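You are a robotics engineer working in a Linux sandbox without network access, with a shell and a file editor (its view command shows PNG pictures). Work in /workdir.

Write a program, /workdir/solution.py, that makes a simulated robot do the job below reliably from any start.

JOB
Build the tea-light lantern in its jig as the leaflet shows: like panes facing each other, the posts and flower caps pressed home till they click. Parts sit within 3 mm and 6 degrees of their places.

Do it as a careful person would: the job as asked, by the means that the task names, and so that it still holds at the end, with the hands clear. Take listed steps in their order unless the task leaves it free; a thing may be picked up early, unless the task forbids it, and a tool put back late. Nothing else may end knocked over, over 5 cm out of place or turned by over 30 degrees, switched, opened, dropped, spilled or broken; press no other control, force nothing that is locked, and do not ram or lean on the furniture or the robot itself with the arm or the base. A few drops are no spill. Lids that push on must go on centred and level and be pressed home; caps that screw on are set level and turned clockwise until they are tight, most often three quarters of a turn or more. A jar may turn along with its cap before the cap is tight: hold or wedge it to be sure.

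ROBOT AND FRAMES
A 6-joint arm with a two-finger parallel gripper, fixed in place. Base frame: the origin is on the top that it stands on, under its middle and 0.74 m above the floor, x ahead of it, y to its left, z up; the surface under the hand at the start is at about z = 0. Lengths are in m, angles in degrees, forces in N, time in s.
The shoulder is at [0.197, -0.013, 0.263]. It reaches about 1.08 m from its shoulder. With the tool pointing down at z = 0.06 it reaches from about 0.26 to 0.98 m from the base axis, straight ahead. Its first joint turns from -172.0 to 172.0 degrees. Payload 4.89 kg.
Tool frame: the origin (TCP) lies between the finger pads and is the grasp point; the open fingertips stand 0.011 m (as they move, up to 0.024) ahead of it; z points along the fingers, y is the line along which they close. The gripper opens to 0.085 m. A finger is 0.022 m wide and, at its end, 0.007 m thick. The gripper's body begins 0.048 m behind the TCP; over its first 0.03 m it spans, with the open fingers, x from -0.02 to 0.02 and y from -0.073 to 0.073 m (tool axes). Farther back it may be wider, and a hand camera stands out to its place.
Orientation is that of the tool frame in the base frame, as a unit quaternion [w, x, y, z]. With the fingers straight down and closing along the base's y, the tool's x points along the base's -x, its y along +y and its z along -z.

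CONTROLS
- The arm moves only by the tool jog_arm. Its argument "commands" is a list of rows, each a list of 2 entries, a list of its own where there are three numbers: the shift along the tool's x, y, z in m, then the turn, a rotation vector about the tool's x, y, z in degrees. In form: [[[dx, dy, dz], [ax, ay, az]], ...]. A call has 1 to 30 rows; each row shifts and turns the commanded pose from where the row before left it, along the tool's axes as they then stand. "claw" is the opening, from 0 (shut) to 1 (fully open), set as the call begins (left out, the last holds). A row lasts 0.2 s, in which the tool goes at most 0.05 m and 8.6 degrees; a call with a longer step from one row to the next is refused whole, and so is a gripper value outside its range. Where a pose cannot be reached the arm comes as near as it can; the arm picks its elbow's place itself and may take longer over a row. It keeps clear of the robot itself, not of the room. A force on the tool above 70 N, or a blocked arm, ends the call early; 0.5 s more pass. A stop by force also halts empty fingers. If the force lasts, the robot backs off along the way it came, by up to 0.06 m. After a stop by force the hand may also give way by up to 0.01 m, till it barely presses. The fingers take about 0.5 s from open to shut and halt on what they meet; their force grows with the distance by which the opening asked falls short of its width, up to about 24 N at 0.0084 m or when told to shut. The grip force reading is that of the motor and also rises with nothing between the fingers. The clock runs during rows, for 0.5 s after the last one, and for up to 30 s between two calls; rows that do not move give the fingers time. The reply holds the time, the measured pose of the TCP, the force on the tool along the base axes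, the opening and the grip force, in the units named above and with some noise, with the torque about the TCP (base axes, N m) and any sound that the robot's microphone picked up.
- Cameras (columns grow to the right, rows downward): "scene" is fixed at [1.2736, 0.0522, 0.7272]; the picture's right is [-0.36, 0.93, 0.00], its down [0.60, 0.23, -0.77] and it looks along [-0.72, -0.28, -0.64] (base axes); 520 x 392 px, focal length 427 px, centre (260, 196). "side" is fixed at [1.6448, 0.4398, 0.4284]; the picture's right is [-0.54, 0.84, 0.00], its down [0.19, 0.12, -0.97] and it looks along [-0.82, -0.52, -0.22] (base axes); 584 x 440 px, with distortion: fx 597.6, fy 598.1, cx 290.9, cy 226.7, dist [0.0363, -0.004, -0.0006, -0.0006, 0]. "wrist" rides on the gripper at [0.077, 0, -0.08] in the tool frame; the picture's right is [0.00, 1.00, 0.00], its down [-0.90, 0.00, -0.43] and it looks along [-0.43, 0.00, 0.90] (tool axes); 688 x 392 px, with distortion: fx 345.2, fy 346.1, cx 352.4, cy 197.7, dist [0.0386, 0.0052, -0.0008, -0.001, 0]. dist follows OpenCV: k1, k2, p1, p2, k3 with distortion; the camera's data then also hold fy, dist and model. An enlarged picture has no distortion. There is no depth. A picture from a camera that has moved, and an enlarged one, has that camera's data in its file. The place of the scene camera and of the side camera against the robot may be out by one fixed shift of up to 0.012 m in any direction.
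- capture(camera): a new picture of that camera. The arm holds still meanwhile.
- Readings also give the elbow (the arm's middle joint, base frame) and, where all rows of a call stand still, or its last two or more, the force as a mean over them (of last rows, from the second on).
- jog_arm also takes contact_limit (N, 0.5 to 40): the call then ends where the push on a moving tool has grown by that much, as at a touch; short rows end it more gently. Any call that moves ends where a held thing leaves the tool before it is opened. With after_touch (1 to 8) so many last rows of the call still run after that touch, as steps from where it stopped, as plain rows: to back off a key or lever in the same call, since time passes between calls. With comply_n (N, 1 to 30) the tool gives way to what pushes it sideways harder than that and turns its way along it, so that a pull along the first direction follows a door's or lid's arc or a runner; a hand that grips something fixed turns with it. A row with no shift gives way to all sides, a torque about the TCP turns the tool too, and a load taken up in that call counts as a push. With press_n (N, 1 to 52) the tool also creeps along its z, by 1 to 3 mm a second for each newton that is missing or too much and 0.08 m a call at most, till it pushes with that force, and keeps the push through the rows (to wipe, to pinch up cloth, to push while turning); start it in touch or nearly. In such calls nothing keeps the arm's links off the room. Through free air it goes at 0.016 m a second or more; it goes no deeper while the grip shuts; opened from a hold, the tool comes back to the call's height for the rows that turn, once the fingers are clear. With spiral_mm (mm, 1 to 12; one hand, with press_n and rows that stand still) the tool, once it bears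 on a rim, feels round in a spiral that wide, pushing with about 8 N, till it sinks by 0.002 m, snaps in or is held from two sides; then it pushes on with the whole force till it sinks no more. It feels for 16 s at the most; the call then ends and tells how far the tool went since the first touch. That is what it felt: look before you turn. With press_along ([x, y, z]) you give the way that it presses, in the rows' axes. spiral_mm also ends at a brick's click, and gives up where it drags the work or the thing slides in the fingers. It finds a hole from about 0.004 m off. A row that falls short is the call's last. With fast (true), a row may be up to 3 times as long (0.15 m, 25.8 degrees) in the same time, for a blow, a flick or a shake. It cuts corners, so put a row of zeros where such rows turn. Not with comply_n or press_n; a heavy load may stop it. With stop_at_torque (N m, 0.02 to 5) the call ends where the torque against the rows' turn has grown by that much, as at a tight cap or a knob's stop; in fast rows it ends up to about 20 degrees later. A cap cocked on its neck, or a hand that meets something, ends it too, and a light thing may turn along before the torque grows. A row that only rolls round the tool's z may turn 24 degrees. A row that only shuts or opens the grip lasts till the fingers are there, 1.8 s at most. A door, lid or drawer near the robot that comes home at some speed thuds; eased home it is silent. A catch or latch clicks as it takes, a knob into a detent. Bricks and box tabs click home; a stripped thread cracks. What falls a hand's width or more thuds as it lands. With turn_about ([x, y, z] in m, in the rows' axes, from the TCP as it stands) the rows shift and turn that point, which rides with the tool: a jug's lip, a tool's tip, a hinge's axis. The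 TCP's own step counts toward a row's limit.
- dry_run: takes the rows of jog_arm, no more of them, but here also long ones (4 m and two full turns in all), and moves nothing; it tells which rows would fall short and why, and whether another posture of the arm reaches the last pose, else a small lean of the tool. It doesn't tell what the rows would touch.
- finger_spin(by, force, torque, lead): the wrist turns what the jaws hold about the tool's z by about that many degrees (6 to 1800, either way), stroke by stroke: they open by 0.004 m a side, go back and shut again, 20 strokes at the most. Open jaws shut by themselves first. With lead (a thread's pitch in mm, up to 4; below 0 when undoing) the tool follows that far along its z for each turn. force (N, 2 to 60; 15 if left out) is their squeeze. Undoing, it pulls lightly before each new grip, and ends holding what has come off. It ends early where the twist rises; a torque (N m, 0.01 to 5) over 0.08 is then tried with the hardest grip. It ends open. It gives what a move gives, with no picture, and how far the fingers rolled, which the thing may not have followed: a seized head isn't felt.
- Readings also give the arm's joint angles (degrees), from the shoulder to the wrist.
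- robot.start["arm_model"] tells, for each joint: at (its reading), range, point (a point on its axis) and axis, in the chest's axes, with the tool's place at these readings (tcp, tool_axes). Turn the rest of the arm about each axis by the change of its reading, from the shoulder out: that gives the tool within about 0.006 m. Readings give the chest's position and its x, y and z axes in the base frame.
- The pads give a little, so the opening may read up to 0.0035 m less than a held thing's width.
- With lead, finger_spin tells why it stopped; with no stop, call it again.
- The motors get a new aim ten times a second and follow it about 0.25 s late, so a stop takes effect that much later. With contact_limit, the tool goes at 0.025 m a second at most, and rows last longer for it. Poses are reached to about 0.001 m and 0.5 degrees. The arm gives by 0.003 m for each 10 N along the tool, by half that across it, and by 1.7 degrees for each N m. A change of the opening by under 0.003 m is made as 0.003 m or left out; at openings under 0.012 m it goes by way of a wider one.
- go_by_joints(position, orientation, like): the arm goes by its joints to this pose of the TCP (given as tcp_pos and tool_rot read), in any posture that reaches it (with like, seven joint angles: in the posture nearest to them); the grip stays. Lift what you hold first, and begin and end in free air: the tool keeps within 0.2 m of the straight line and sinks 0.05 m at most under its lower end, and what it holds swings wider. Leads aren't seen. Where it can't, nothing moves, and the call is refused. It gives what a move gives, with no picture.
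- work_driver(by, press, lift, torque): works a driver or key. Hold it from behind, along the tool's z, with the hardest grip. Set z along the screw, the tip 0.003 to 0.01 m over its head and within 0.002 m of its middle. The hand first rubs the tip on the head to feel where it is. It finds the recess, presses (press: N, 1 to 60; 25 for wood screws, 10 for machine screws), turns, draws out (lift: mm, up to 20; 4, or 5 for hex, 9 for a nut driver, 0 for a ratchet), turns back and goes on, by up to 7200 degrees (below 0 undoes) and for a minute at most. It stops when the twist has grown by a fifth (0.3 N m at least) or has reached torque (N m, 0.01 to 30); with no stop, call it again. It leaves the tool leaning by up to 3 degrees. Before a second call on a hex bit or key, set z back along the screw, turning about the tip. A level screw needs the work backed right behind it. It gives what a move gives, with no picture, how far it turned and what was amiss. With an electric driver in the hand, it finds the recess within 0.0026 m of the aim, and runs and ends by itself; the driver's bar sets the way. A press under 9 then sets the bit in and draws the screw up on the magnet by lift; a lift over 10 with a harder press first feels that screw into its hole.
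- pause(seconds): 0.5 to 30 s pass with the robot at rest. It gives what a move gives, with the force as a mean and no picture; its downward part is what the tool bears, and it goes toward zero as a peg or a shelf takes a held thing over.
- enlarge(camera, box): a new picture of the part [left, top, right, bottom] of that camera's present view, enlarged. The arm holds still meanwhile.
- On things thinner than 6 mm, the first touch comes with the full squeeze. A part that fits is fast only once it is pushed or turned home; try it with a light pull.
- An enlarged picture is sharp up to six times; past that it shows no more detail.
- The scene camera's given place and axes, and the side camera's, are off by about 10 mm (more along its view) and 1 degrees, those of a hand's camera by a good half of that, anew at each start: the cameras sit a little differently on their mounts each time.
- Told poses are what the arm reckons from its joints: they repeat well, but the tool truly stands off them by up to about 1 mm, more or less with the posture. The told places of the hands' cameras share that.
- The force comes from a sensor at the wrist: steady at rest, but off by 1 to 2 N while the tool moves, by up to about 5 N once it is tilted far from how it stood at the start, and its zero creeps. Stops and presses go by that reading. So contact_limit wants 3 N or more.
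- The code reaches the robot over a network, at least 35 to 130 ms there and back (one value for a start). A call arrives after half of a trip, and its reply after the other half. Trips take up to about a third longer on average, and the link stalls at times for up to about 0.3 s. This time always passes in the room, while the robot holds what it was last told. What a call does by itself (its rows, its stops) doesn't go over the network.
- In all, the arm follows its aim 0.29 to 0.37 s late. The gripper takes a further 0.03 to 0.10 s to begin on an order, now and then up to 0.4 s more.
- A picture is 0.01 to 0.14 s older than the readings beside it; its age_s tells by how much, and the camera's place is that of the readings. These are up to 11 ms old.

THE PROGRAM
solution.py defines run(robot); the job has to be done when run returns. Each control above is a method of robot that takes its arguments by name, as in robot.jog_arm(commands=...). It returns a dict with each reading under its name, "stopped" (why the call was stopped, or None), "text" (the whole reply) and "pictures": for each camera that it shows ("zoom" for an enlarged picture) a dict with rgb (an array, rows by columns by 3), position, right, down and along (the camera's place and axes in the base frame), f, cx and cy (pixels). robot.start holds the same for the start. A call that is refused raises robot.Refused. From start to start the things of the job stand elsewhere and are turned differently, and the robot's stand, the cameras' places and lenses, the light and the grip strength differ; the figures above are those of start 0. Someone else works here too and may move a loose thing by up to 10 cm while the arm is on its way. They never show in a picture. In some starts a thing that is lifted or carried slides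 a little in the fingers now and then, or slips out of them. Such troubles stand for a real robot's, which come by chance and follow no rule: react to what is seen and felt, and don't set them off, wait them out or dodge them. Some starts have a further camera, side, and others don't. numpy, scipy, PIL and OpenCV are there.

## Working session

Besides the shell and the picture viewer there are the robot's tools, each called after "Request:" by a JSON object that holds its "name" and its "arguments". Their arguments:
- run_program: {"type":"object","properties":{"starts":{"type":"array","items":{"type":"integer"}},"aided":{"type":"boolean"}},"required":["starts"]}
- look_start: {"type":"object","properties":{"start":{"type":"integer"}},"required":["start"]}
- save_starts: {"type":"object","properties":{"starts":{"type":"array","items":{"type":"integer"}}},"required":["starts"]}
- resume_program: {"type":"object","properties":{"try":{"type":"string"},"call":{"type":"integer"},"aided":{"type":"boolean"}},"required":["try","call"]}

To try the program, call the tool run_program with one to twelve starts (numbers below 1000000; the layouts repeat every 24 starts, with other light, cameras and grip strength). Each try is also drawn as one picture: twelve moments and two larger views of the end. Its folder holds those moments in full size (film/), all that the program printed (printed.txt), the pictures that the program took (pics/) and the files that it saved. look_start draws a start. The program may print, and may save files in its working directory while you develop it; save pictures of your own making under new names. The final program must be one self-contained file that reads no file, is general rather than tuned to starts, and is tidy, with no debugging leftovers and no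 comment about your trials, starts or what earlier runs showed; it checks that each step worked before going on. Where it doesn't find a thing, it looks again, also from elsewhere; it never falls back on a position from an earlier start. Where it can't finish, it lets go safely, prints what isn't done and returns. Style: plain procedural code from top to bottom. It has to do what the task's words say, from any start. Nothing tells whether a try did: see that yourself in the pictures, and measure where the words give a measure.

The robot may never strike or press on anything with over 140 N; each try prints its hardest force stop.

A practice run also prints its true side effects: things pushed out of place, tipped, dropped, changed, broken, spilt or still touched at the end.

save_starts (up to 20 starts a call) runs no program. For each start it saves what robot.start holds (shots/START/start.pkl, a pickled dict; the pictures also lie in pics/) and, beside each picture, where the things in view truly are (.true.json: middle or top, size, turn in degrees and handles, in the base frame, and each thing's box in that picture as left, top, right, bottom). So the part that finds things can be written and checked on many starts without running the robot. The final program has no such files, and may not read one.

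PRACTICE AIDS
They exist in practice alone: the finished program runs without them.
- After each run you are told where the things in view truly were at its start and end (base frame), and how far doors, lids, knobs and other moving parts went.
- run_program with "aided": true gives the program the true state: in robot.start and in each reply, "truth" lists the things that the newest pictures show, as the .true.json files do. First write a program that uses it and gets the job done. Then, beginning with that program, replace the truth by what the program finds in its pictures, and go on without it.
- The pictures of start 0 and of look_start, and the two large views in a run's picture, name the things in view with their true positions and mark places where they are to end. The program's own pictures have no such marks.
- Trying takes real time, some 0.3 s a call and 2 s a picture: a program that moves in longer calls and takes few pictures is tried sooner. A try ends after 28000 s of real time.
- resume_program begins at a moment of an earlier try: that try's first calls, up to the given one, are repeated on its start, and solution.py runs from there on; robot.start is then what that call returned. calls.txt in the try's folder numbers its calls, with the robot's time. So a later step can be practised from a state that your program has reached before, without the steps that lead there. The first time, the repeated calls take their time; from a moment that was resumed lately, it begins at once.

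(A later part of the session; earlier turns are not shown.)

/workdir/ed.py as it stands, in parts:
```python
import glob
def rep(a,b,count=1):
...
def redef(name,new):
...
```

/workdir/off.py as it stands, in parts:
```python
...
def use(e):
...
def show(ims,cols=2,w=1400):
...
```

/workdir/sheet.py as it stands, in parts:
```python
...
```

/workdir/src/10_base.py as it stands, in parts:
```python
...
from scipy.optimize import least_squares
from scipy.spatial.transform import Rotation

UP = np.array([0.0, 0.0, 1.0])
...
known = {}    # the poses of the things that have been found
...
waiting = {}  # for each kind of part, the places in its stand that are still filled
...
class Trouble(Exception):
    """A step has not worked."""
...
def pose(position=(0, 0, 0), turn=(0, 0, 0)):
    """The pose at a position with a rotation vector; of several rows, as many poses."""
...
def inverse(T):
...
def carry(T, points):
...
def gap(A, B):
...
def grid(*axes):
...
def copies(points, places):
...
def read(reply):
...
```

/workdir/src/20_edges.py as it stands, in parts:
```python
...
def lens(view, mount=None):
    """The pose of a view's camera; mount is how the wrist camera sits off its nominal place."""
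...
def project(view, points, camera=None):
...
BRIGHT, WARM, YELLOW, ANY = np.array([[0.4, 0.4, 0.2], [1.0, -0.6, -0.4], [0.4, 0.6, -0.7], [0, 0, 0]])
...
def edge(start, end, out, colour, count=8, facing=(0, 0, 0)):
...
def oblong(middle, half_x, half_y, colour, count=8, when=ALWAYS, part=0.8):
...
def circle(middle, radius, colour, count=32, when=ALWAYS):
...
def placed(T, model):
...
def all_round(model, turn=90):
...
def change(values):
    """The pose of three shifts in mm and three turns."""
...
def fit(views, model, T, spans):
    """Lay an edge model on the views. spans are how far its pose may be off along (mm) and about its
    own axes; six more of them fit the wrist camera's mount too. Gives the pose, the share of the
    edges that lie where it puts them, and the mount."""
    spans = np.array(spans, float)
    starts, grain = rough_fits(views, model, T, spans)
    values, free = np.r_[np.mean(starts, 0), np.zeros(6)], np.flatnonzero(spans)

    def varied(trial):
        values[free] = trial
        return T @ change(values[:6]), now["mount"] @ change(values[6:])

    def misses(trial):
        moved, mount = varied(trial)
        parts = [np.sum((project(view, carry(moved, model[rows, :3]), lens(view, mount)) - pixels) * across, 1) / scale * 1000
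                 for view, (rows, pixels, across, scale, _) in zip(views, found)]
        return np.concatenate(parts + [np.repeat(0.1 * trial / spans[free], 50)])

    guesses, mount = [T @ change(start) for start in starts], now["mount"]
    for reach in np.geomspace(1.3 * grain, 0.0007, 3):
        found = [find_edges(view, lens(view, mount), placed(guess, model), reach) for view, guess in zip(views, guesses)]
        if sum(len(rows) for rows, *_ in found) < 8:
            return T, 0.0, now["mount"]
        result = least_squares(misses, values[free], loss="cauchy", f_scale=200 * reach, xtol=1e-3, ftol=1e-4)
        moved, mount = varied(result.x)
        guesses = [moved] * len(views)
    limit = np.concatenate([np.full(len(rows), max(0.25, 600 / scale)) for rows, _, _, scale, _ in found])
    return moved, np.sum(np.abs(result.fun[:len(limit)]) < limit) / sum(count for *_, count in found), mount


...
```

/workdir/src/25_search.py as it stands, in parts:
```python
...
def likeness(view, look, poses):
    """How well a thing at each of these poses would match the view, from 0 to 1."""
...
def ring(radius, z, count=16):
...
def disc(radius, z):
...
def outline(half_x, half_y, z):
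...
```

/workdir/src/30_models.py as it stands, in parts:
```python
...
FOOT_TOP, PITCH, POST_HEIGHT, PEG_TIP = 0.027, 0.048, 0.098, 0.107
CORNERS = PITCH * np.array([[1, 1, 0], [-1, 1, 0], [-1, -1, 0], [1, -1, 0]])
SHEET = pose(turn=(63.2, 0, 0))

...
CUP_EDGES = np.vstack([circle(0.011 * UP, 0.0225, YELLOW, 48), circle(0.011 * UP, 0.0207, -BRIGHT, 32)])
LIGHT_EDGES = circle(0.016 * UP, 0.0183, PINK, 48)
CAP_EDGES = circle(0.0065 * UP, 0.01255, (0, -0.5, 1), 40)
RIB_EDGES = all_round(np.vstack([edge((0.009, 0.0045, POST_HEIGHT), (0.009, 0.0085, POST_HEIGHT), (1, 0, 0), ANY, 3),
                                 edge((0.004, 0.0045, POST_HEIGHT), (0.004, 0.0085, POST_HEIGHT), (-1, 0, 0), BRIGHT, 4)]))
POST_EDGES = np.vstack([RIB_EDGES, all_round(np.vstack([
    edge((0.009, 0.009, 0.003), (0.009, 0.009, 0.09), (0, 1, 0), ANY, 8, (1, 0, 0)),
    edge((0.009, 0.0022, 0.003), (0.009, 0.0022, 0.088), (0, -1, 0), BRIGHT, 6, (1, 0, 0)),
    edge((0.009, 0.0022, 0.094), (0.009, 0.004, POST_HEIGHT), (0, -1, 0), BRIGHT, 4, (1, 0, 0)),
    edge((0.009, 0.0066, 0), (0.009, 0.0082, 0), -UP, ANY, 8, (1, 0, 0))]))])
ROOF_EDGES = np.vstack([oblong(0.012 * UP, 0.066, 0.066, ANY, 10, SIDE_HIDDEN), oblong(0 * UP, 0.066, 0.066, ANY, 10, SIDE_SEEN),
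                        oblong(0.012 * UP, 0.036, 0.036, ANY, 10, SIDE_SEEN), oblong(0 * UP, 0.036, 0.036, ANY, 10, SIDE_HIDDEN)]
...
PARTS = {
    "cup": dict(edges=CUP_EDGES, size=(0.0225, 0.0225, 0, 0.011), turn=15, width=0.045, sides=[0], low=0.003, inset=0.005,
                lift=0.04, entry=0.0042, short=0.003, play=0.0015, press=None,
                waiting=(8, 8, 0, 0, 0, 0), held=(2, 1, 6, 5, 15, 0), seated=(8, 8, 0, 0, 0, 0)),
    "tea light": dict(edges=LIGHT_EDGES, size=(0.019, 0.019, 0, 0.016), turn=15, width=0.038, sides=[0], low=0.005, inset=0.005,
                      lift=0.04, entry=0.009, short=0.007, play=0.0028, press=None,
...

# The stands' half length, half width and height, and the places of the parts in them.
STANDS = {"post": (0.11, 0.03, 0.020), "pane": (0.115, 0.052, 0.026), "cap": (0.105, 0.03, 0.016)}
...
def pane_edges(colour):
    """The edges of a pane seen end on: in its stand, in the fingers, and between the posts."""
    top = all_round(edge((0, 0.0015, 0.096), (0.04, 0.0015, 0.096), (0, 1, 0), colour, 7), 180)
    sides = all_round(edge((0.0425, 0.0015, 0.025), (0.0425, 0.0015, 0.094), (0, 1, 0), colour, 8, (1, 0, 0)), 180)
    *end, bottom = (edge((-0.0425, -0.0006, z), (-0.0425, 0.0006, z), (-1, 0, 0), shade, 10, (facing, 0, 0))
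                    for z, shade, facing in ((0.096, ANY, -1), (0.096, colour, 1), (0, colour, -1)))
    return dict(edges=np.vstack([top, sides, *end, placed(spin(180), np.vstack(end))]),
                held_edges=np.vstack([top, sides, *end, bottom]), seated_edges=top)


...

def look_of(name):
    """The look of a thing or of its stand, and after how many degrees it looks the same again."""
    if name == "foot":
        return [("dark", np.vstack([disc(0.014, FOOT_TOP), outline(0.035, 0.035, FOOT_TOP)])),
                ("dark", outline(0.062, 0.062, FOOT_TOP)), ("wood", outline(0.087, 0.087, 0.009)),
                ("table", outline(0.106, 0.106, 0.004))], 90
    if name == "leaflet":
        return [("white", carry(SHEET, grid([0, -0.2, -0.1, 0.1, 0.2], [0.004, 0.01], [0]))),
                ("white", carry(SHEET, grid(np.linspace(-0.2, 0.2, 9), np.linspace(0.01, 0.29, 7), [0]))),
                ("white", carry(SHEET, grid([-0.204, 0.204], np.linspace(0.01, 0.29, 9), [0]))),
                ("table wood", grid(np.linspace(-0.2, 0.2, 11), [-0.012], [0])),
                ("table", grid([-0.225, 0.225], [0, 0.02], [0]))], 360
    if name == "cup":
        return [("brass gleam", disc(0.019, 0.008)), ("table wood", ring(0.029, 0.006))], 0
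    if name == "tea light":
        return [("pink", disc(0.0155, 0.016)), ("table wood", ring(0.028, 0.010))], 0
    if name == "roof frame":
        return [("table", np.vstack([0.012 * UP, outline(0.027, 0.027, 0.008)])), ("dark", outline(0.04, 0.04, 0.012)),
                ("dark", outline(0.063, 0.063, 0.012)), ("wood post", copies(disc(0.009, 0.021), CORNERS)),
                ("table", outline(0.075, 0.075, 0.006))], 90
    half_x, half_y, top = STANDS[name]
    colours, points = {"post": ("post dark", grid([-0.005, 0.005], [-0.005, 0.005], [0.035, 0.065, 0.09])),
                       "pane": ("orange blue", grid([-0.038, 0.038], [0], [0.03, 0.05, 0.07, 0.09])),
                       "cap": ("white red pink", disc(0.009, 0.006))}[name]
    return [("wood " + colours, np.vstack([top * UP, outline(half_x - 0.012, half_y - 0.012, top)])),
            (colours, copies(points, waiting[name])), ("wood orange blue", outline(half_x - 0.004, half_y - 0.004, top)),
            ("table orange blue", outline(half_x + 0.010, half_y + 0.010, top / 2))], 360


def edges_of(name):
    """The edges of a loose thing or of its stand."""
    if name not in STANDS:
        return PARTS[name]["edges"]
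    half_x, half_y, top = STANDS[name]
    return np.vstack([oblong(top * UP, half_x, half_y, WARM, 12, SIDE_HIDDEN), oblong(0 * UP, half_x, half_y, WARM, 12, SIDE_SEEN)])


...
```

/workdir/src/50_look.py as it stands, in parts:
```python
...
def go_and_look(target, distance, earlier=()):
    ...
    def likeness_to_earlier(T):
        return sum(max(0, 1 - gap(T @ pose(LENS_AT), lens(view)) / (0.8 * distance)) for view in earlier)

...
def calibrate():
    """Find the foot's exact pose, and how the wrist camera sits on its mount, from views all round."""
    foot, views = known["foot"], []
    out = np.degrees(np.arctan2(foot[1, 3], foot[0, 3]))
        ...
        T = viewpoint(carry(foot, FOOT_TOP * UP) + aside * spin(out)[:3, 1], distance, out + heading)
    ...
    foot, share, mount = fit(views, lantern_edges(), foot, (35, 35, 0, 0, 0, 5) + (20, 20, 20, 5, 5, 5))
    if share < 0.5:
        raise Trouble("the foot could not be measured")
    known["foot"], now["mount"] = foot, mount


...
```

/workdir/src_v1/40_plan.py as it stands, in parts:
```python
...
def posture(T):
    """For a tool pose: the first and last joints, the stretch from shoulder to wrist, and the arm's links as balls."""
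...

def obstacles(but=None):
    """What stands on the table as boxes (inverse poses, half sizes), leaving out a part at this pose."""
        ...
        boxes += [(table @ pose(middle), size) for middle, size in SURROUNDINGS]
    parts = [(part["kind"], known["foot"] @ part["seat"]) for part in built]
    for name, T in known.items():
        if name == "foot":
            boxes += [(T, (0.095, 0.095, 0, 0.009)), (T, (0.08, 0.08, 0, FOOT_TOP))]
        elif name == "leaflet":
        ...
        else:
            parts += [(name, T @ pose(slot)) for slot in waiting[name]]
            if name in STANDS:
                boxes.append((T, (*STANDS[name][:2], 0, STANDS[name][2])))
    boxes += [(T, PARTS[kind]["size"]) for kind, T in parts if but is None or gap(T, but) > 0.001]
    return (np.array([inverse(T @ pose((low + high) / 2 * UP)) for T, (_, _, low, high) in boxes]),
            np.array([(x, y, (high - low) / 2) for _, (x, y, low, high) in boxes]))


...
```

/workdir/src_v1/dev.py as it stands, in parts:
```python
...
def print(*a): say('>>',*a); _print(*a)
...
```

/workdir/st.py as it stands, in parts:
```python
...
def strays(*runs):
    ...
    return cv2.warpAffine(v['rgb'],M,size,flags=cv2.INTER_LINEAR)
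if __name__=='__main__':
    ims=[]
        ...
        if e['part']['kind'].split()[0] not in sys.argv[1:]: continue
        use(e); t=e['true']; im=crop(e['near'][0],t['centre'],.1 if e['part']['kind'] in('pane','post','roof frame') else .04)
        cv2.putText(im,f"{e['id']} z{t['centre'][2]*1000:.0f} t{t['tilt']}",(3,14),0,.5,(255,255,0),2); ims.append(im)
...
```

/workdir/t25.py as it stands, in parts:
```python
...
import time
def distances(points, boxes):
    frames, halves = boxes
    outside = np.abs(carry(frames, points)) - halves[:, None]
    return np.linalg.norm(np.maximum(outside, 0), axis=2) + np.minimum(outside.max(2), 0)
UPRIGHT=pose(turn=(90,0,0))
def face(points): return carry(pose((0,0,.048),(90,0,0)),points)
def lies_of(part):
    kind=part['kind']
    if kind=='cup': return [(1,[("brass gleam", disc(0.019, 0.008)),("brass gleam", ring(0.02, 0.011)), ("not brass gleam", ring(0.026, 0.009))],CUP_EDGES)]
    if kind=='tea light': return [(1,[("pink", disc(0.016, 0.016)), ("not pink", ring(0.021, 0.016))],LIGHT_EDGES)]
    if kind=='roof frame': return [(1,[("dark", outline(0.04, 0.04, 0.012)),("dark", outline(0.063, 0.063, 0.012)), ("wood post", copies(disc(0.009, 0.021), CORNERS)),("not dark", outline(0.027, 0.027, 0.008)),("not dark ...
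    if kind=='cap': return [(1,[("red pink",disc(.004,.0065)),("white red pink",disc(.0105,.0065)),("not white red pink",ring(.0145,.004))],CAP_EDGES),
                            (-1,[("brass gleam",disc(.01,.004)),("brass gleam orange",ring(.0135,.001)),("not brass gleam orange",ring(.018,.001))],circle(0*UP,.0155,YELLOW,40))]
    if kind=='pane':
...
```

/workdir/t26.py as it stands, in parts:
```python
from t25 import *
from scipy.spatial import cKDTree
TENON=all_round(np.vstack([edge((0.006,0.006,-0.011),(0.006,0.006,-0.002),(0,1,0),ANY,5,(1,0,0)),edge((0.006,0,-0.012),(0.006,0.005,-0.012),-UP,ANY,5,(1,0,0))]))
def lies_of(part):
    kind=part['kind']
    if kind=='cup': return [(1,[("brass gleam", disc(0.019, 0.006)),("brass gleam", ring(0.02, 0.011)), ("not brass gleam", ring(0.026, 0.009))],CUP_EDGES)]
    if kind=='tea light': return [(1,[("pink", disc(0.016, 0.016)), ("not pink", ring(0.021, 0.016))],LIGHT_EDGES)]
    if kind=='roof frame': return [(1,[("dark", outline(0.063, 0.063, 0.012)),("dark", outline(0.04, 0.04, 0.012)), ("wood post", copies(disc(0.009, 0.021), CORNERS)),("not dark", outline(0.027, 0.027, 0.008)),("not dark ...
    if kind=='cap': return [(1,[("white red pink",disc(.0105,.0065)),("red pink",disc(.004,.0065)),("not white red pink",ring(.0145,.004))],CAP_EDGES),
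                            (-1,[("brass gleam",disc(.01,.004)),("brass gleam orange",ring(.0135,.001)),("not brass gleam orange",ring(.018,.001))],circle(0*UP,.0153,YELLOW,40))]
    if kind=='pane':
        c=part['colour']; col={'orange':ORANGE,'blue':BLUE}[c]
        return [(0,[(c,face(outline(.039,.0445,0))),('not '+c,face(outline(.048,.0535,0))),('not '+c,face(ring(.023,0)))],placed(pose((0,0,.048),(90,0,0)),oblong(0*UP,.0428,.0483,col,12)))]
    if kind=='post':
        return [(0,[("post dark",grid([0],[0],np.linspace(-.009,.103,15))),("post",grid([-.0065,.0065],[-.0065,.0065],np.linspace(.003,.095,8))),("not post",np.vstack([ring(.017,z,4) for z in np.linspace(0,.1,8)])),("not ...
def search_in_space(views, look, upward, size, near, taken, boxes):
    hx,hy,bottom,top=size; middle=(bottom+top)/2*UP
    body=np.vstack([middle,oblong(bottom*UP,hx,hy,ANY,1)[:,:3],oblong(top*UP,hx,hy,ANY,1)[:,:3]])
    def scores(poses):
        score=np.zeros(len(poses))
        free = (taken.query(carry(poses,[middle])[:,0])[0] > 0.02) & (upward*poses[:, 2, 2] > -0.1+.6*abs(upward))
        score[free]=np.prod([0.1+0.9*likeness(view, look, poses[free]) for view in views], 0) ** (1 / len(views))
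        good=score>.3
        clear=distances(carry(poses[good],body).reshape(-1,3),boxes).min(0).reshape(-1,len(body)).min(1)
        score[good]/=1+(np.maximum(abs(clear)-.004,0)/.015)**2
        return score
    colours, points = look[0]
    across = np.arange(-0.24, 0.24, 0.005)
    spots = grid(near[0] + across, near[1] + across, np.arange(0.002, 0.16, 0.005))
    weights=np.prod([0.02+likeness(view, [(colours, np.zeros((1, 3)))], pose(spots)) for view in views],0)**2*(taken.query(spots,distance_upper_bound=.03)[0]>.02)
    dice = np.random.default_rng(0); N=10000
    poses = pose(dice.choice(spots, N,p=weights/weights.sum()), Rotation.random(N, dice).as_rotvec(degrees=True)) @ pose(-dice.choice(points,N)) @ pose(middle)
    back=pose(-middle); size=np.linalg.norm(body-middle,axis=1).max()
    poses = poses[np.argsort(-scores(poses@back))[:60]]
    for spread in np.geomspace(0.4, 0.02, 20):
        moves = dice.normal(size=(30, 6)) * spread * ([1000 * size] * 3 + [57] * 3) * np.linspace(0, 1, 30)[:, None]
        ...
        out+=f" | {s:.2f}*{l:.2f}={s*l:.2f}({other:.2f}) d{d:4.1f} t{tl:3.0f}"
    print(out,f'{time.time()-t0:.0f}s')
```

View /workdir/pics/a.png

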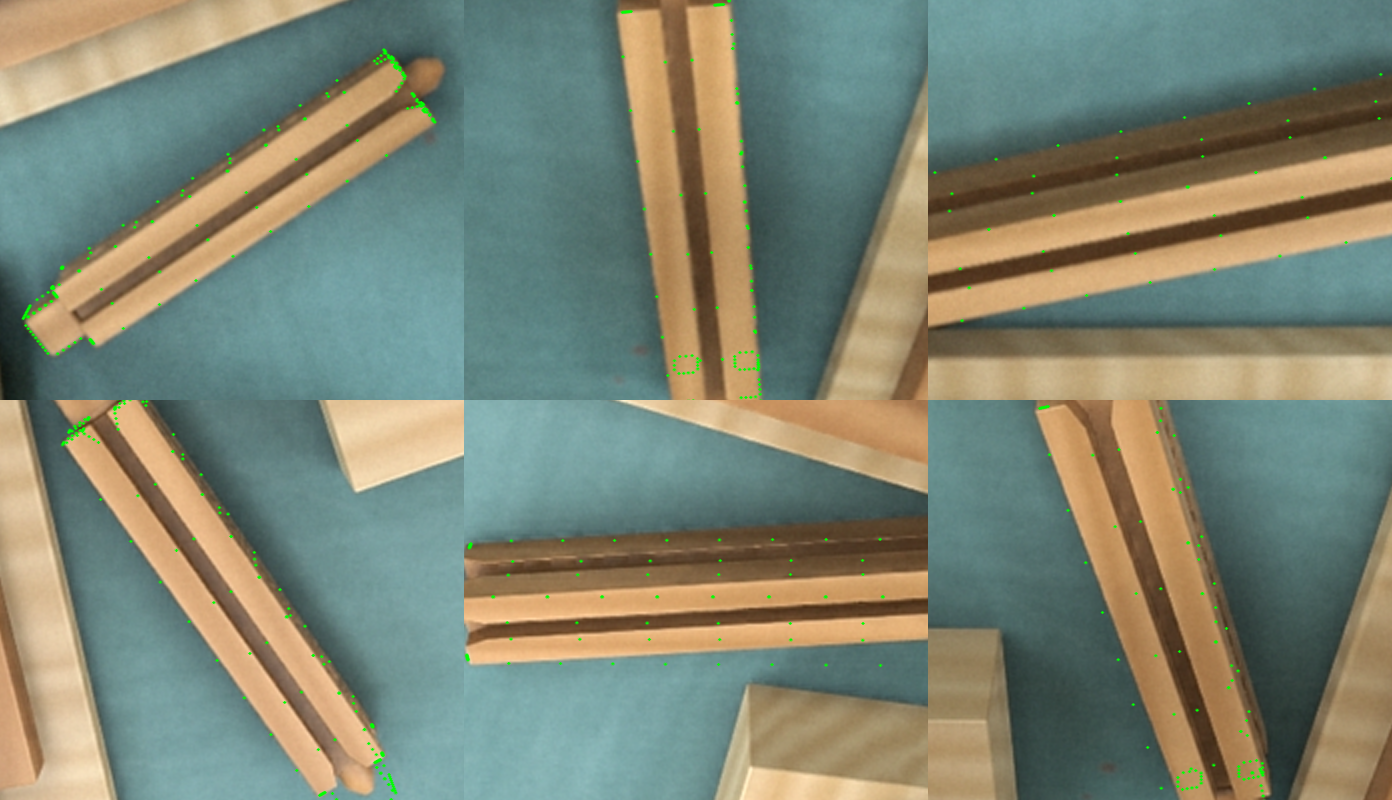

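```bash
cd /workdir && cat > e8.py <<'EOF'
from ed import *
rep('''edge((0.009, 0.0045, POST_HEIGHT), (0.009, 0.0085, POST_HEIGHT), (1, 0, 0), ANY, 3),''','''edge((0.009, 0.0045, POST_HEIGHT), (0.009, 0.0085, POST_HEIGHT), (1, 0, 0), ANY, 3, UP),''')
rep('''(-1, 0, 0), BRIGHT, 4)]))''','''(-1, 0, 0), BRIGHT, 4, UP)]))''')
rep('''ROOF_EDGES = np.vstack([oblong(0.012''','''TENON_EDGES = all_round(np.vstack([edge((0.006, 0.006, -0.011), (0.006, 0.006, -0.002), (0, 1, 0), ANY, 5, (1, 0, 0)),
                                   edge((0.006, 0, -0.012), (0.006, 0.005, -0.012), -UP, ANY, 5, (1, 0, 0))]))
ROOF_EDGES = np.vstack([oblong(0.012''')
rep('''boxes += [(T, (0.095, 0.095, 0, 0.009)), (T, (0.08, 0.08, 0, FOOT_TOP))]''','''boxes += [(T, size) for size in JIG]''')
rep('''# The stands' half length,''','''# The jig's plate, its fences and the foot in it, as boxes.
JIG = [(0.093, 0.093, 0, 0.009), (0.081, 0.045, 0, 0.021), (0.045, 0.081, 0, 0.021), (0.067, 0.067, 0, FOOT_TOP)]

# The stands' half length,''')
redef('room','''
def distances(points, boxes):
    """How far each point (columns) lies outside each box (rows)."""
    frames, halves = boxes
    outside = np.abs(carry(frames, points)) - halves[:, None]
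    return np.linalg.norm(np.maximum(outside, 0), axis=2) + np.minimum(outside.max(2), 0)


def room(T, balls, boxes):
    """The distance from each box to the hand and the arm at a tool pose."""
    balls = np.vstack([np.c_[carry(T, balls[:, :3]), balls[:, 3]], posture(T)[3]])
    return (distances(balls[:, :3], boxes) - balls[:, 3]).min(1)
''')
rep('''limit = np.concatenate([np.full(len(rows), max(0.25, 600 / scale)) for''','''limit = np.concatenate([np.full(len(rows), max(0.25 * min(2, len(views)), 600 / scale)) for''')
rep('''    if share < 0.5:
        raise Trouble("the foot could''','''    if share < 0.55:
        raise Trouble("the foot could''')
redef('search_in_space','''
def likeness_in_all(views, look, poses):
    return np.prod([0.1 + 0.9 * likeness(view, look, poses) for view in views], 0) ** (1 / len(views))


def search_in_space(views, look, attitudes, near, taken):
    """The best few poses of a look round a point, in several views, leaning away from any of these
    attitudes by up to 60 degrees and keeping off the points that are taken."""
    def scores(poses):
        upright = np.max(poses[:, 2, :3] @ attitudes[:, 2, :3].T, 1) > 0.5
        return likeness_in_all(views, look, poses) * upright * (taken.query(poses[:, :3, 3], distance_upper_bound=0.02)[0] > 0.02)

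    colours, points = look[0]
    across, dice, count = np.arange(-0.24, 0.24, 0.005), np.random.default_rng(0), 10000
    spots = grid(near[0] + across, near[1] + across, np.arange(0.002, 0.16, 0.005))
    weights = likeness_in_all(views, [(colours, np.zeros((1, 3)))], pose(spots)) ** 6 / (spots[:, 2] + 0.02)
    weights *= taken.query(spots, distance_upper_bound=0.02)[0] > 0.02
    poses = (pose(dice.choice(spots, count, p=weights / weights.sum()), dice.normal(0, 8, (count, 3)))
             @ pose(turn=dice.uniform(0, 360, (count, 1)) * UP) @ dice.choice(attitudes, count) @ pose(-dice.choice(points, count)))
    poses = poses[np.argsort(-scores(poses))[:60]]
    for spread in np.geomspace(0.4, 0.02, 20):
        moves = dice.normal(size=(30, 6)) * ([1000 * np.abs(points).max()] * 3 + [40] * 3) * np.linspace(0, spread, 30)[:, None]
        tries = poses[:, None] @ change(moves)
        poses = tries[np.arange(len(poses)), scores(tries.reshape(-1, 4, 4)).reshape(len(poses), -1).argmax(1)]
    best = []
    for T in poses[np.argsort(-scores(poses))]:
        if all(gap(T, other) > 0.01 for other in best):
            best.append(T)
    return best[:5]
''')
rep('''from scipy.spatial.transform''','''from scipy.spatial import cKDTree
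from scipy.spatial.transform''')
rep('''def edges_of(name):''','''def lies_of(part):
    """The ways that a part may lie after a fall: its attitudes, its look, its edges and their spans,
    and the turns about its y that leave it looking much the same."""
    kind, upright = part["kind"], [(0, 0, 0)]
    if kind == "cup":
        return [(upright, [("brass gleam", disc(0.019, 0.006)), ("brass gleam", ring(0.02, 0.011)),
                           ("not brass gleam", ring(0.026, 0.009))], CUP_EDGES, (4, 4, 4, 12, 12, 0), [0])]
    if kind == "tea light":
        return [(upright, [("pink", disc(0.016, 0.016)), ("not pink", ring(0.021, 0.016))], LIGHT_EDGES, (4, 4, 4, 12, 12, 0), [0])]
    if kind == "roof frame":
        return [(upright, look_of(kind)[0][1:4] + [("not dark", outline(0.027, 0.027, 0.008)), ("not dark", outline(0.073, 0.073, 0.006))],
                 ROOF_EDGES, (4, 4, 5, 5, 5, 4), [0])]
    if kind == "cap":
        return [(upright, [("white red pink", disc(0.0105, 0.0065)), ("red pink", disc(0.004, 0.0065)),
                           ("not white red pink", ring(0.0145, 0.004))], CAP_EDGES, (3, 3, 3, 20, 20, 0), [0]),
                ([(180, 0, 0)], [("brass gleam", disc(0.01, 0.004)), ("brass gleam orange", ring(0.0135, 0.001)),
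                                 ("not brass gleam orange", ring(0.018, 0.001))], circle(0 * UP, 0.0153, YELLOW, 40), (3, 3, 3, 20, 20, 0), [0])]
    if kind == "post":
        along = np.linspace(0.003, 0.095, 8)
        return [(upright + [(0, 90, 0)], [("post dark", grid([0], [0], np.linspace(-0.009, 0.103, 15))),
                                          ("post", grid([-0.0065, 0.0065], [-0.0065, 0.0065], along)),
                                          ("not post", copies(ring(0.017, 0, 4), grid([0], [0], along))),
                                          ("not post", grid([0], [0], [-0.017, 0.112]))],
                 np.vstack([POST_EDGES, TENON_EDGES]), (3, 3, 6, 4, 4, 30), [0, 180])]
    colour = part["colour"]
    return [(upright + [(0, 90, 0), (90, 0, 0)], [(colour, carry(FACE, outline(0.039, 0.0445, 0))),
                                                  ("not " + colour, carry(FACE, outline(0.048, 0.0535, 0))),
                                                  ("not " + colour, carry(FACE, ring(0.023, 0)))],
             part["face_edges"], (5, 5, 5, 6, 6, 6), [0, 90])]


def edges_of(name):''')
rep('''SHEET = pose(turn=(63.2, 0, 0))''','''SHEET, FACE = pose(turn=(63.2, 0, 0)), pose((0, 0, 0.048), (90, 0, 0))''')
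rep('''held_edges=np.vstack([top, sides, *end, bottom]), seated_edges=top)''','''held_edges=np.vstack([top, sides, *end, bottom]), seated_edges=top,
                face_edges=placed(FACE, oblong(0 * UP, 0.0428, 0.0483, colour, 12)))''')
open('src/50_look.py','a').write('''

def best_stray(part, views, near, taken):
    """The pose at which a part that has got away shows best in the views, and how well, from 0 to 1."""
    middle, found = pose(middle_of(part)), [(0.0, np.eye(4))]
    for attitudes, look, edges, spans, turns in lies_of(part):
        look, edges = [(colours, points - middle[:3, 3]) for colours, points in look], placed(inverse(middle), edges)
        for rough in search_in_space(views, look, pose(turn=np.array(attitudes)), near, taken):
            for turn in turns:
                T, share, _ = fit(views, edges, rough @ pose(turn=(0, turn, 0)), spans)
                found.append((share * likeness_in_all(views, look, T[None])[0], T @ inverse(middle)))
    return max(found, key=lambda entry: entry[0])
''')
rep('''def look_of(name):''','''def middle_of(part):
    return np.mean(part["size"][2:]) * UP


def look_of(name):''')
EOF
python3 e8.py && cat > t28.py <<'EOF'
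from st import *
import time
def setup(e):
    use(e); part=e['part']; kind=part['kind']
    for n in list(known):
        if n in PARTS and n not in STANDS and not len(waiting[n]): del known[n]
    taken=np.array([[9,9,9]]+[carry(known[kind]@pose(s),middle_of(part)) for s in waiting[kind] if kind in known]+[c for c in e['old'] if np.linalg.norm(np.subtract(c,e['true']['centre']))>.025])
    return part,cKDTree(np.vstack([taken,carry(known['leaflet']@SHEET,grid(np.arange(-.2,.21,.02),np.arange(.03,.3,.02),[0]))]))
def err(part,T,t):
    c=carry(T,middle_of(part) if part['kind']!='roof frame' else .0105*UP); return np.linalg.norm(c-t['centre'])*1000, np.degrees(np.arccos(np.clip(T[2,2],-1,1)))
if __name__=='__main__':
  res={}
  for e in strays(25):
    if e['part']['kind'].split()[0] not in sys.argv[1:]: continue
    part,taken=setup(e); t=e['true']; out=f"{e['id']:8}{part['kind'][:4]:5} t{t['tilt']:<3}"; bad=False
    for which in('far','near'):
        V=e[which]; t0=time.time(); near=e['target'] if which=='far' else np.array(t['centre'])
        s,F=best_stray(part,V,near,taken); d,tl=err(part,F,t); dt=min(abs(tl-t['tilt']),abs(180-tl-t['tilt']) if part['kind']=='pane' else 999)
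        out+=f" | {s:.2f} d{d:4.1f} t{tl:3.0f}"; ok=d<(15 if which=='far' else 1.8) and (which=='far' or dt<5); bad|=not ok or s<.35; res.setdefault((part['kind'],which),[]).append((ok,s)); e[which+'T']=F
        for v in V: v.pop('maps',None)
    if bad: print(out,f'{time.time()-t0:.0f}s',flush=True)
  for k,r in res.items(): r=np.array(r); print(k,int(r[:,0].sum()),'of',len(r),'scores',np.percentile(r[r[:,0]>0,1],[0,20,50]).round(2))
EOF
(python3 t28.py cap cup tea roof > /tmp/a.txt 2>&1 &) ; python3 t28.py post pane; sleep 5; cat /tmp/a.txt
```

```text
25s0:1  post  t103 | 0.31 d 9.5 t 79 | 0.57 d 0.7 t103 2s
25s0:10 post  t90  | 0.57 d357.2 t 90 | 0.50 d 0.5 t 90 3s
25s1:1  post  t100 | 0.24 d 3.9 t 95 | 0.44 d 0.7 t 99 2s
25s1:4  post  t90  | 0.32 d54.5 t169 | 0.55 d 0.4 t 90 2s
25s2:2  pane  t90  | 0.23 d163.6 t 13 | 0.85 d 0.6 t 90 2s
25s2:4  post  t90  | 0.18 d147.7 t101 | 0.61 d 0.4 t 89 2s
25s4:1  post  t90  | 0.33 d 1.2 t 89 | 0.50 d 0.7 t 90 3s
25s4:2  pane  t90  | 0.19 d151.2 t 88 | 0.67 d 1.0 t 90 2s
25s4:4  post  t0   | 0.23 d121.6 t 93 | 0.53 d 0.9 t  0 3s
25s4:11 post  t111 | 0.47 d 1.0 t111 | 0.27 d82.7 t 87 2s
25s4:12 pane  t84  | 0.64 d100.2 t 91 | 0.82 d 1.5 t 84 2s
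25s5:1  post  t90  | 0.21 d165.3 t 98 | 0.49 d 0.6 t 89 3s
25s7:1  post  t96  | 0.25 d192.4 t 92 | 0.56 d 0.8 t 95 3s
25s7:4  post  t0   | 0.53 d 0.7 t  0 | 0.26 d138.7 t111 2s
25s7:9  pane  t90  | 0.49 d202.1 t 88 | 0.27 d 1.7 t 90 2s
25s7:12 pane  t90  | 0.11 d82.5 t102 | 0.32 d 2.0 t 89 2s
('post', 'far') 11 of 17 scores [0.24 0.33 0.38]
('post', 'near') 15 of 17 scores [0.44 0.5  0.53]
('pane', 'far') 17 of 22 scores [0.44 0.6  0.72]
('pane', 'near') 21 of 22 scores [0.27 0.72 0.82]
25s0:0  cap   t8   | 0.80 d 0.5 t  7 | 0.38 d 7.8 t175 2s
25s1:0  cap   t0   | 0.30 d198.0 t161 | 0.82 d 0.3 t  0 2s
25s5:7  cap   t139 | 0.22 d 2.3 t144 | 0.63 d 0.7 t139 2s
25s7:3  cap   t180 | 0.27 d284.7 t 35 | 0.65 d 1.0 t179 2s
('cap', 'far') 21 of 23 scores [0.22 0.49 0.55]
('cap', 'near') 22 of 23 scores [0.6  0.65 0.7 ]
('cup', 'far') 6 of 6 scores [0.38 0.52 0.64]
('cup', 'near') 6 of 6 scores [0.69 0.79 0.81]
('tea light', 'far') 6 of 6 scores [0.66 0.89 0.94]
('tea light', 'near') 6 of 6 scores [0.94 0.94 0.95]
('roof frame', 'far') 4 of 4 scores [0.65 0.68 0.7 ]
('roof frame', 'near') 4 of 4 scores [0.69 0.75 0.79]
```

```bash
cd /workdir && cat > t29.py <<'EOF'
from t28 import *
ims=[]
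for e in strays(25):
    if e['id'] in sys.argv[2:]:
        part,taken=setup(e); c=np.array(e['true']['centre']); print(e['id'],(c-e['target']).round(2))
        for v in e[sys.argv[1]]:
            im=v['rgb'].copy(); p=project(v,c); cv2.circle(im,(int(p[0]),int(p[1])),25,(255,0,255),2); cv2.putText(im,e['id'],(5,25),0,.9,(255,255,0),2); ims.append(im)
show(ims,3)
EOF
python3 t29.py far 25s2:2 25s2:4 25s5:1 25s1:0 25s7:1
```

```text
25s1:0 [-0.07 -0.18 -0.02]
25s2:2 [ 0.27 -0.03 -0.02]
25s2:4 [-0.01 -0.1  -0.01]
25s5:1 [ 0.17  0.03 -0.01]
25s7:1 [-0.13 -0.13 -0.01]
```

View /workdir/pics/a.png

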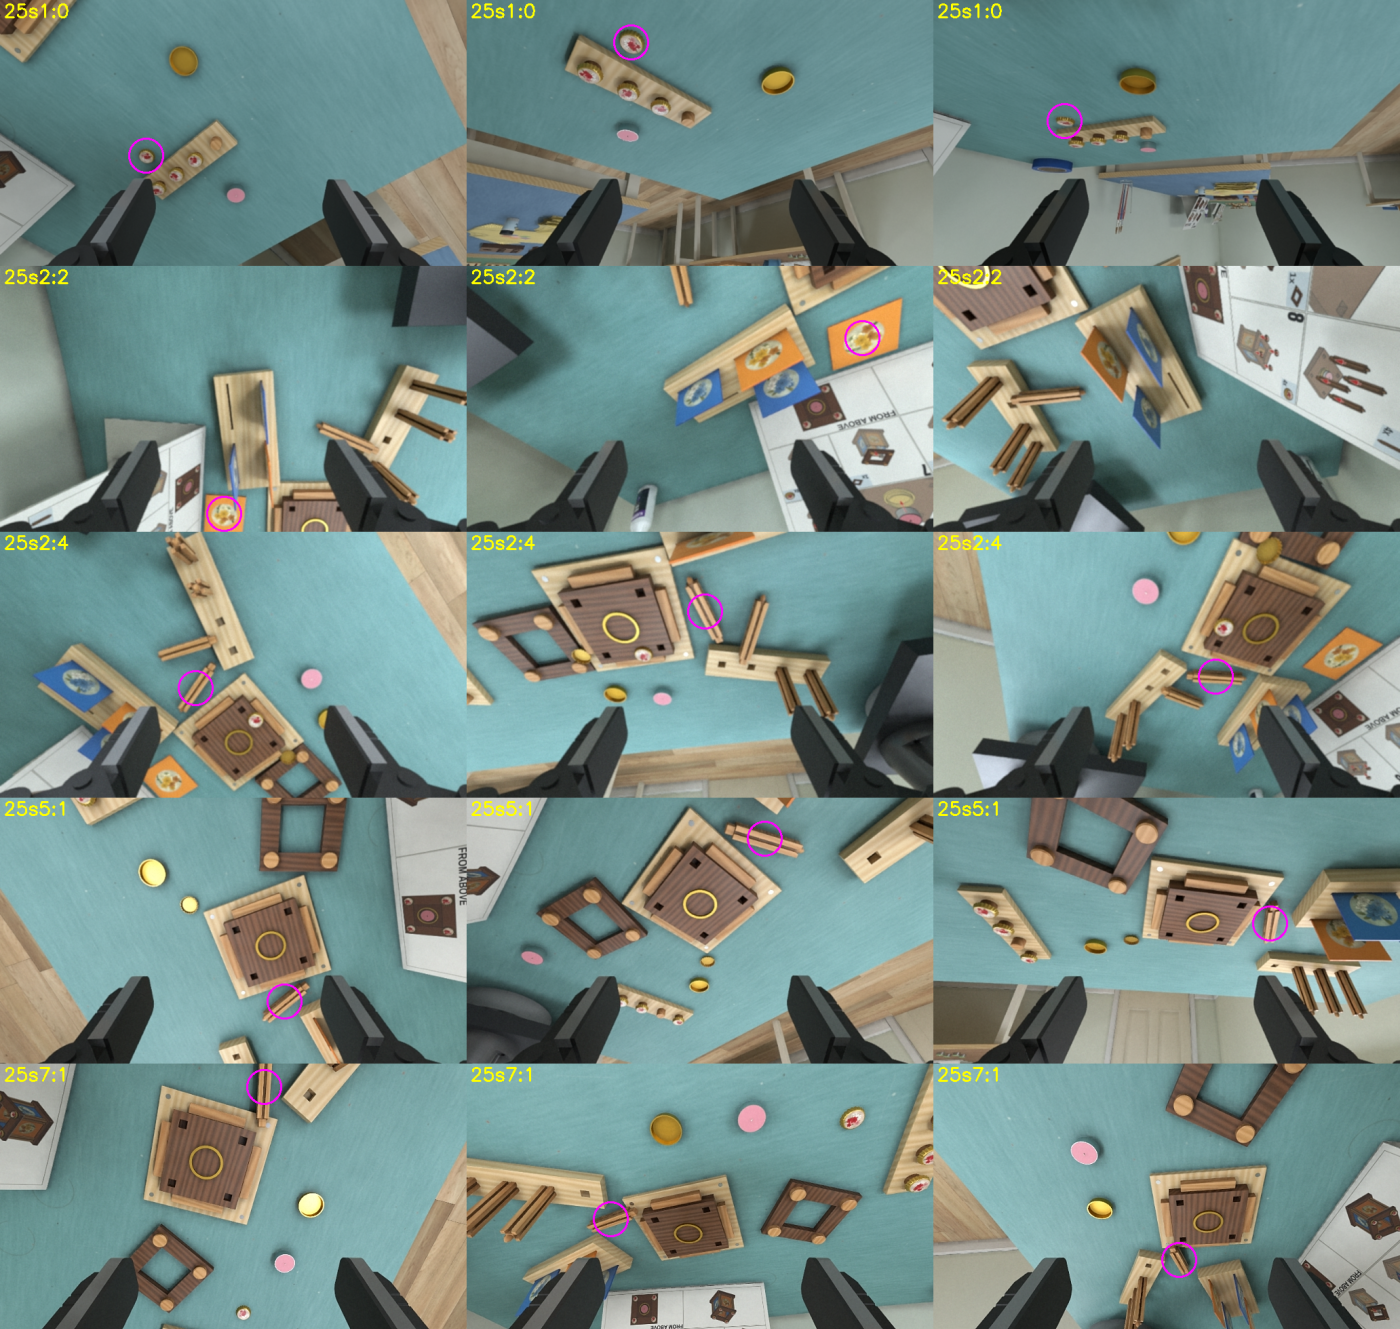

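```bash
cd /workdir && cat > e9.py <<'EOF'
from ed import *
redef('search_in_space','''
def search_in_space(views, look, attitudes, near, vacant):
    """The best few poses of a look in several views: at vacant places round a point, and leaning away
    from one of these attitudes by up to 60 degrees."""
    def scores(poses):
        upright = np.max(poses[:, 2, :3] @ attitudes[:, 2, :3].T, 1) > 0.5
        return likeness_in_all(views, look, poses) * upright * vacant(poses[:, :3, 3])

    colours, points = look[0]
    across, dice, count = np.arange(-0.18, 0.18, 0.005), np.random.default_rng(0), 15000
    spots = grid(near[0] + across, near[1] + across, np.arange(0.002, 0.16, 0.005))
    weights = likeness_in_all(views, [(colours, np.zeros((1, 3)))], pose(spots)) ** 6 / (spots[:, 2] + 0.02)
    spots = dice.choice(spots, 3 * count, p=weights / weights.sum())
    poses = (pose(spots[np.argsort(~vacant(spots))[:count]], dice.normal(0, 8, (count, 3)))
             @ pose(turn=dice.uniform(0, 360, (count, 1)) * UP) @ dice.choice(attitudes, count) @ pose(-dice.choice(points, count)))
    poses = poses[np.argsort(-scores(poses))[:80]]
    for spread in np.geomspace(0.4, 0.02, 20):
        moves = dice.normal(size=(30, 6)) * ([1000 * np.abs(points).max()] * 3 + [40] * 3) * np.linspace(0, spread, 30)[:, None]
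        tries = poses[:, None] @ change(moves)
        poses = tries[np.arange(len(poses)), scores(tries.reshape(-1, 4, 4)).reshape(len(poses), -1).argmax(1)]
    best = []
    for T in poses[np.argsort(-scores(poses))]:
        if all(gap(T, other) > 0.01 for other in best):
            best.append(T)
    return best[:6]
''')
rep('from scipy.spatial import cKDTree\n','')
redef('best_stray','''
def best_stray(part, views, near):
    """How well, from 0 to 1, a part that has got away shows in the views, and its pose."""
    def vacant(points):
        return (distances(points, boxes).min(0) > -0.003) & np.all(np.linalg.norm(points[:, None] - others, axis=2) > 0.015, 1)

    boxes, middle, found = obstacles(), middle_of(part), [(0.0, np.eye(4))]
    others = np.reshape([carry(T, middle) for kind, T in parts_in_place() if kind == part["kind"]], (-1, 3))
    for attitudes, look, edges, spans, turns in lies_of(part):
        look, edges = [(colours, points - middle) for colours, points in look], placed(pose(-middle), edges)
        for rough in search_in_space(views, look, pose(turn=np.array(attitudes)), near, vacant):
            for turn in turns:
                T, share, _ = fit(views, edges, rough @ pose(turn=(0, turn, 0)), spans)
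                if vacant(T[None, :3, 3])[0]:
                    found.append((share * likeness_in_all(views, look, T[None])[0], T @ pose(-middle)))
    return max(found, key=lambda entry: entry[0])
''')
rep('''    parts = [(part["kind"], known["foot"] @ part["seat"]) for part in built]
''','')
rep('''        else:
            parts += [(name, T @ pose(slot)) for slot in waiting[name]]
            if name in STANDS:
                boxes.append((T, (*STANDS[name][:2], 0, STANDS[name][2])))
    boxes += [(T, PARTS[kind]["size"]) for kind, T in parts if but''','''        elif name in STANDS:
            boxes.append((T, (*STANDS[name][:2], 0, STANDS[name][2])))
    boxes += [(T, PARTS[kind]["size"]) for kind, T in parts_in_place() if but''')
rep('''def obstacles(but=None):''','''def parts_in_place():
    """The kinds and poses of the parts that are built in or waiting."""
    return ([(part["kind"], known["foot"] @ part["seat"]) for part in built]
            + [(kind, known[kind] @ pose(slot)) for kind in PARTS if kind in known for slot in waiting[kind]])


def obstacles(but=None):''')
rep('(0.8 * distance)','(0.55 * distance)')
EOF
python3 e9.py && python3 - <<'EOF'
s=open('/workdir/t28.py').read()
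a=s.index('def setup'); b=s.index('def err')
s=s[:a]+'''_pip=parts_in_place
def parts_in_place(): return _pip()+OLD
import off
def setup(e):
    global OLD
    use(e); part=e['part']; kind=part['kind']
    OLD=[(kind,pose(np.subtract(c,middle_of(part)))@np.diag([1,1,1,1.])) for c in e['old'] if np.linalg.norm(np.subtract(c,e['true']['centre']))>.04]
    off.parts_in_place=parts_in_place
    return part,None
'''+s[b:]
s=s.replace('best_stray(part,V,near,taken)','best_stray(part,V,near)').replace('''out+=f" | {s:.2f}''','''out+=f" off{np.hypot(*(near-t['centre'])[:2])*100:.0f} | {s:.2f}''')
open('/workdir/t28.py','w').write(s)
EOF
(python3 t28.py cap cup tea roof > /tmp/a.txt 2>&1 &) ; python3 t28.py post pane; sleep 5; cat /tmp/a.txt
```

```text
25s0:10 post  t90  off9 | 0.24 d232.9 t 95 off0 | 0.51 d 0.5 t 90 3s
25s1:1  post  t100 off4 | 0.33 d 0.6 t 99 off0 | 0.44 d 0.7 t 99 3s
25s1:4  post  t90  off13 | 0.31 d53.6 t167 off0 | 0.42 d 2.8 t 89 3s
25s2:2  pane  t90  off27 | 0.23 d163.6 t 13 off0 | 0.84 d 0.6 t 90 1s
25s2:4  post  t90  off10 | 0.20 d146.4 t 90 off0 | 0.61 d 0.4 t 89 3s
25s4:2  pane  t90  off24 | 0.18 d147.0 t121 off0 | 0.67 d 1.0 t 90 2s
25s4:11 post  t111 off12 | 0.33 d78.5 t 67 off0 | 0.22 d12.5 t105 3s
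25s4:12 pane  t84  off3 | 0.63 d100.1 t 91 off0 | 0.81 d 1.5 t 96 2s
25s5:1  post  t90  off18 | 0.19 d144.2 t 91 off0 | 0.49 d 0.6 t 89 3s
25s7:4  post  t0   off7 | 0.53 d 0.7 t  0 off0 | 0.29 d 4.9 t173 3s
25s7:9  pane  t90  off16 | 0.48 d 2.2 t 90 off0 | 0.32 d 8.6 t177 2s
25s7:12 pane  t90  off13 | 0.11 d66.7 t172 off0 | 0.17 d 2.3 t 90 2s
('post', 'far') 12 of 17 scores [0.33 0.38 0.42]
('post', 'near') 14 of 17 scores [0.44 0.5  0.53]
('pane', 'far') 18 of 22 scores [0.45 0.6  0.72]
('pane', 'near') 20 of 22 scores [0.49 0.76 0.81]
25s0:0  cap   t8   off3 | 0.78 d 0.4 t  7 off0 | 0.35 d 2.4 t 31 2s
25s1:0  cap   t0   off19 | 0.30 d197.8 t  7 off0 | 0.81 d 0.3 t  0 2s
25s2:0  cap   t180 off7 | 0.34 d 2.4 t166 off0 | 0.64 d 0.9 t178 2s
25s4:6  cup   t34  off8 | 0.34 d 0.8 t 34 off0 | 0.70 d 0.6 t 34 1s
25s4:7  cap   t180 off9 | 0.59 d30.1 t  4 off0 | 0.81 d30.5 t  0 2s
25s5:7  cap   t139 off33 | 0.07 d247.9 t120 off0 | 0.63 d 0.8 t139 2s
25s7:3  cap   t180 off11 | 0.18 d 6.7 t154 off0 | 0.66 d 0.9 t178 2s
25s7:10 cap   t180 off22 | 0.59 d34.6 t  1 off0 | 0.81 d34.5 t  1 2s
('cap', 'far') 19 of 23 scores [0.18 0.42 0.56]
('cap', 'near') 20 of 23 scores [0.63 0.65 0.71]
('cup', 'far') 6 of 6 scores [0.34 0.53 0.65]
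('cup', 'near') 6 of 6 scores [0.7  0.79 0.81]
('tea light', 'far') 6 of 6 scores [0.67 0.91 0.94]
('tea light', 'near') 6 of 6 scores [0.94 0.94 0.95]
('roof frame', 'far') 4 of 4 scores [0.65 0.68 0.7 ]
('roof frame', 'near') 4 of 4 scores [0.69 0.75 0.79]
```

```bash
cd /workdir && cat > e10.py <<'EOF'
from ed import *
rep('''        for rough in search_in_space(views, look, pose(turn=np.array(attitudes)), near, vacant):
            for turn in turns:
                T, share, _ = fit(views, edges, rough @ pose(turn=(0, turn, 0)), spans)''','''        for T in search_in_space(views, look, pose(turn=np.array(attitudes)), near, vacant):
            for turn in turns:
                T, share, _ = fit(views, edges, T @ pose(turn=(0, turn, 0)), spans)''')
rep('(3, 3, 6, 4, 4, 30), [0, 180])]','(3, 3, 6, 4, 4, 30), [0, 180, 180])]')
rep('(5, 5, 5, 6, 6, 6), [0, 90])]','(5, 5, 5, 6, 6, 6), [0, 90, 90])]')
EOF
python3 e10.py; cat > t30.py <<'EOF'
from t28 import *
ims=[]
for e in strays(25):
    if e['part']['kind']!='pane': continue
    part,_=setup(e); V=e['near']; s,F=best_stray(part,V,np.array(e['true']['centre'])); col=part['face_edges'][0,12:]
    def shade(T,z):
        P=carry(T,grid(np.linspace(-.012,.012,9),[0],.048+z+np.linspace(-.004,.004,3)))
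        return np.mean([cv2.remap(v['rgb'],np.float32(project(v,P)[None]),None,1)[0]@col for v in V])
    d=shade(F,.008)-shade(F,-.016)-(shade(F,-.008)-shade(F,.016))
    if d<0: F=F@pose((0,0,.096),(0,180,0))
    v=max(V,key=lambda v:abs(lens(v)[:3,2]@F[:3,1])); P=carry(F,grid(np.linspace(.1,-.004,156),[0],np.linspace(-.05,.05,150))[:,::-1])
    im=cv2.remap(v['rgb'],np.float32(project(v,P).reshape(156,150,2)),None,cv2.INTER_CUBIC); cv2.putText(im,f"{e['id']} {abs(d):.0f} {s:.2f}",(2,12),0,.4,(255,255,255),1); ims.append(im)
    for v in V: v.pop('maps',None)
show(ims,8)
EOF
(python3 t28.py post > /tmp/a.txt 2>&1 &) ; python3 t30.py; sleep 45; cat /tmp/a.txt
```

```text
25s0:10 post  t90  off9 | 0.24 d232.9 t 95 off0 | 0.51 d 0.5 t 90 3s
25s1:1  post  t100 off4 | 0.33 d 0.6 t100 off0 | 0.44 d 0.7 t 99 4s
25s1:4  post  t90  off13 | 0.20 d60.2 t 13 off0 | 0.55 d 0.4 t 90 4s
25s2:4  post  t90  off10 | 0.20 d146.4 t 90 off0 | 0.61 d 0.4 t 89 4s
25s4:11 post  t111 off12 | 0.47 d 1.0 t111 off0 | 0.21 d69.4 t 75 4s
25s5:1  post  t90  off18 | 0.19 d156.5 t 93 off0 | 0.49 d 0.6 t 89 3s
```

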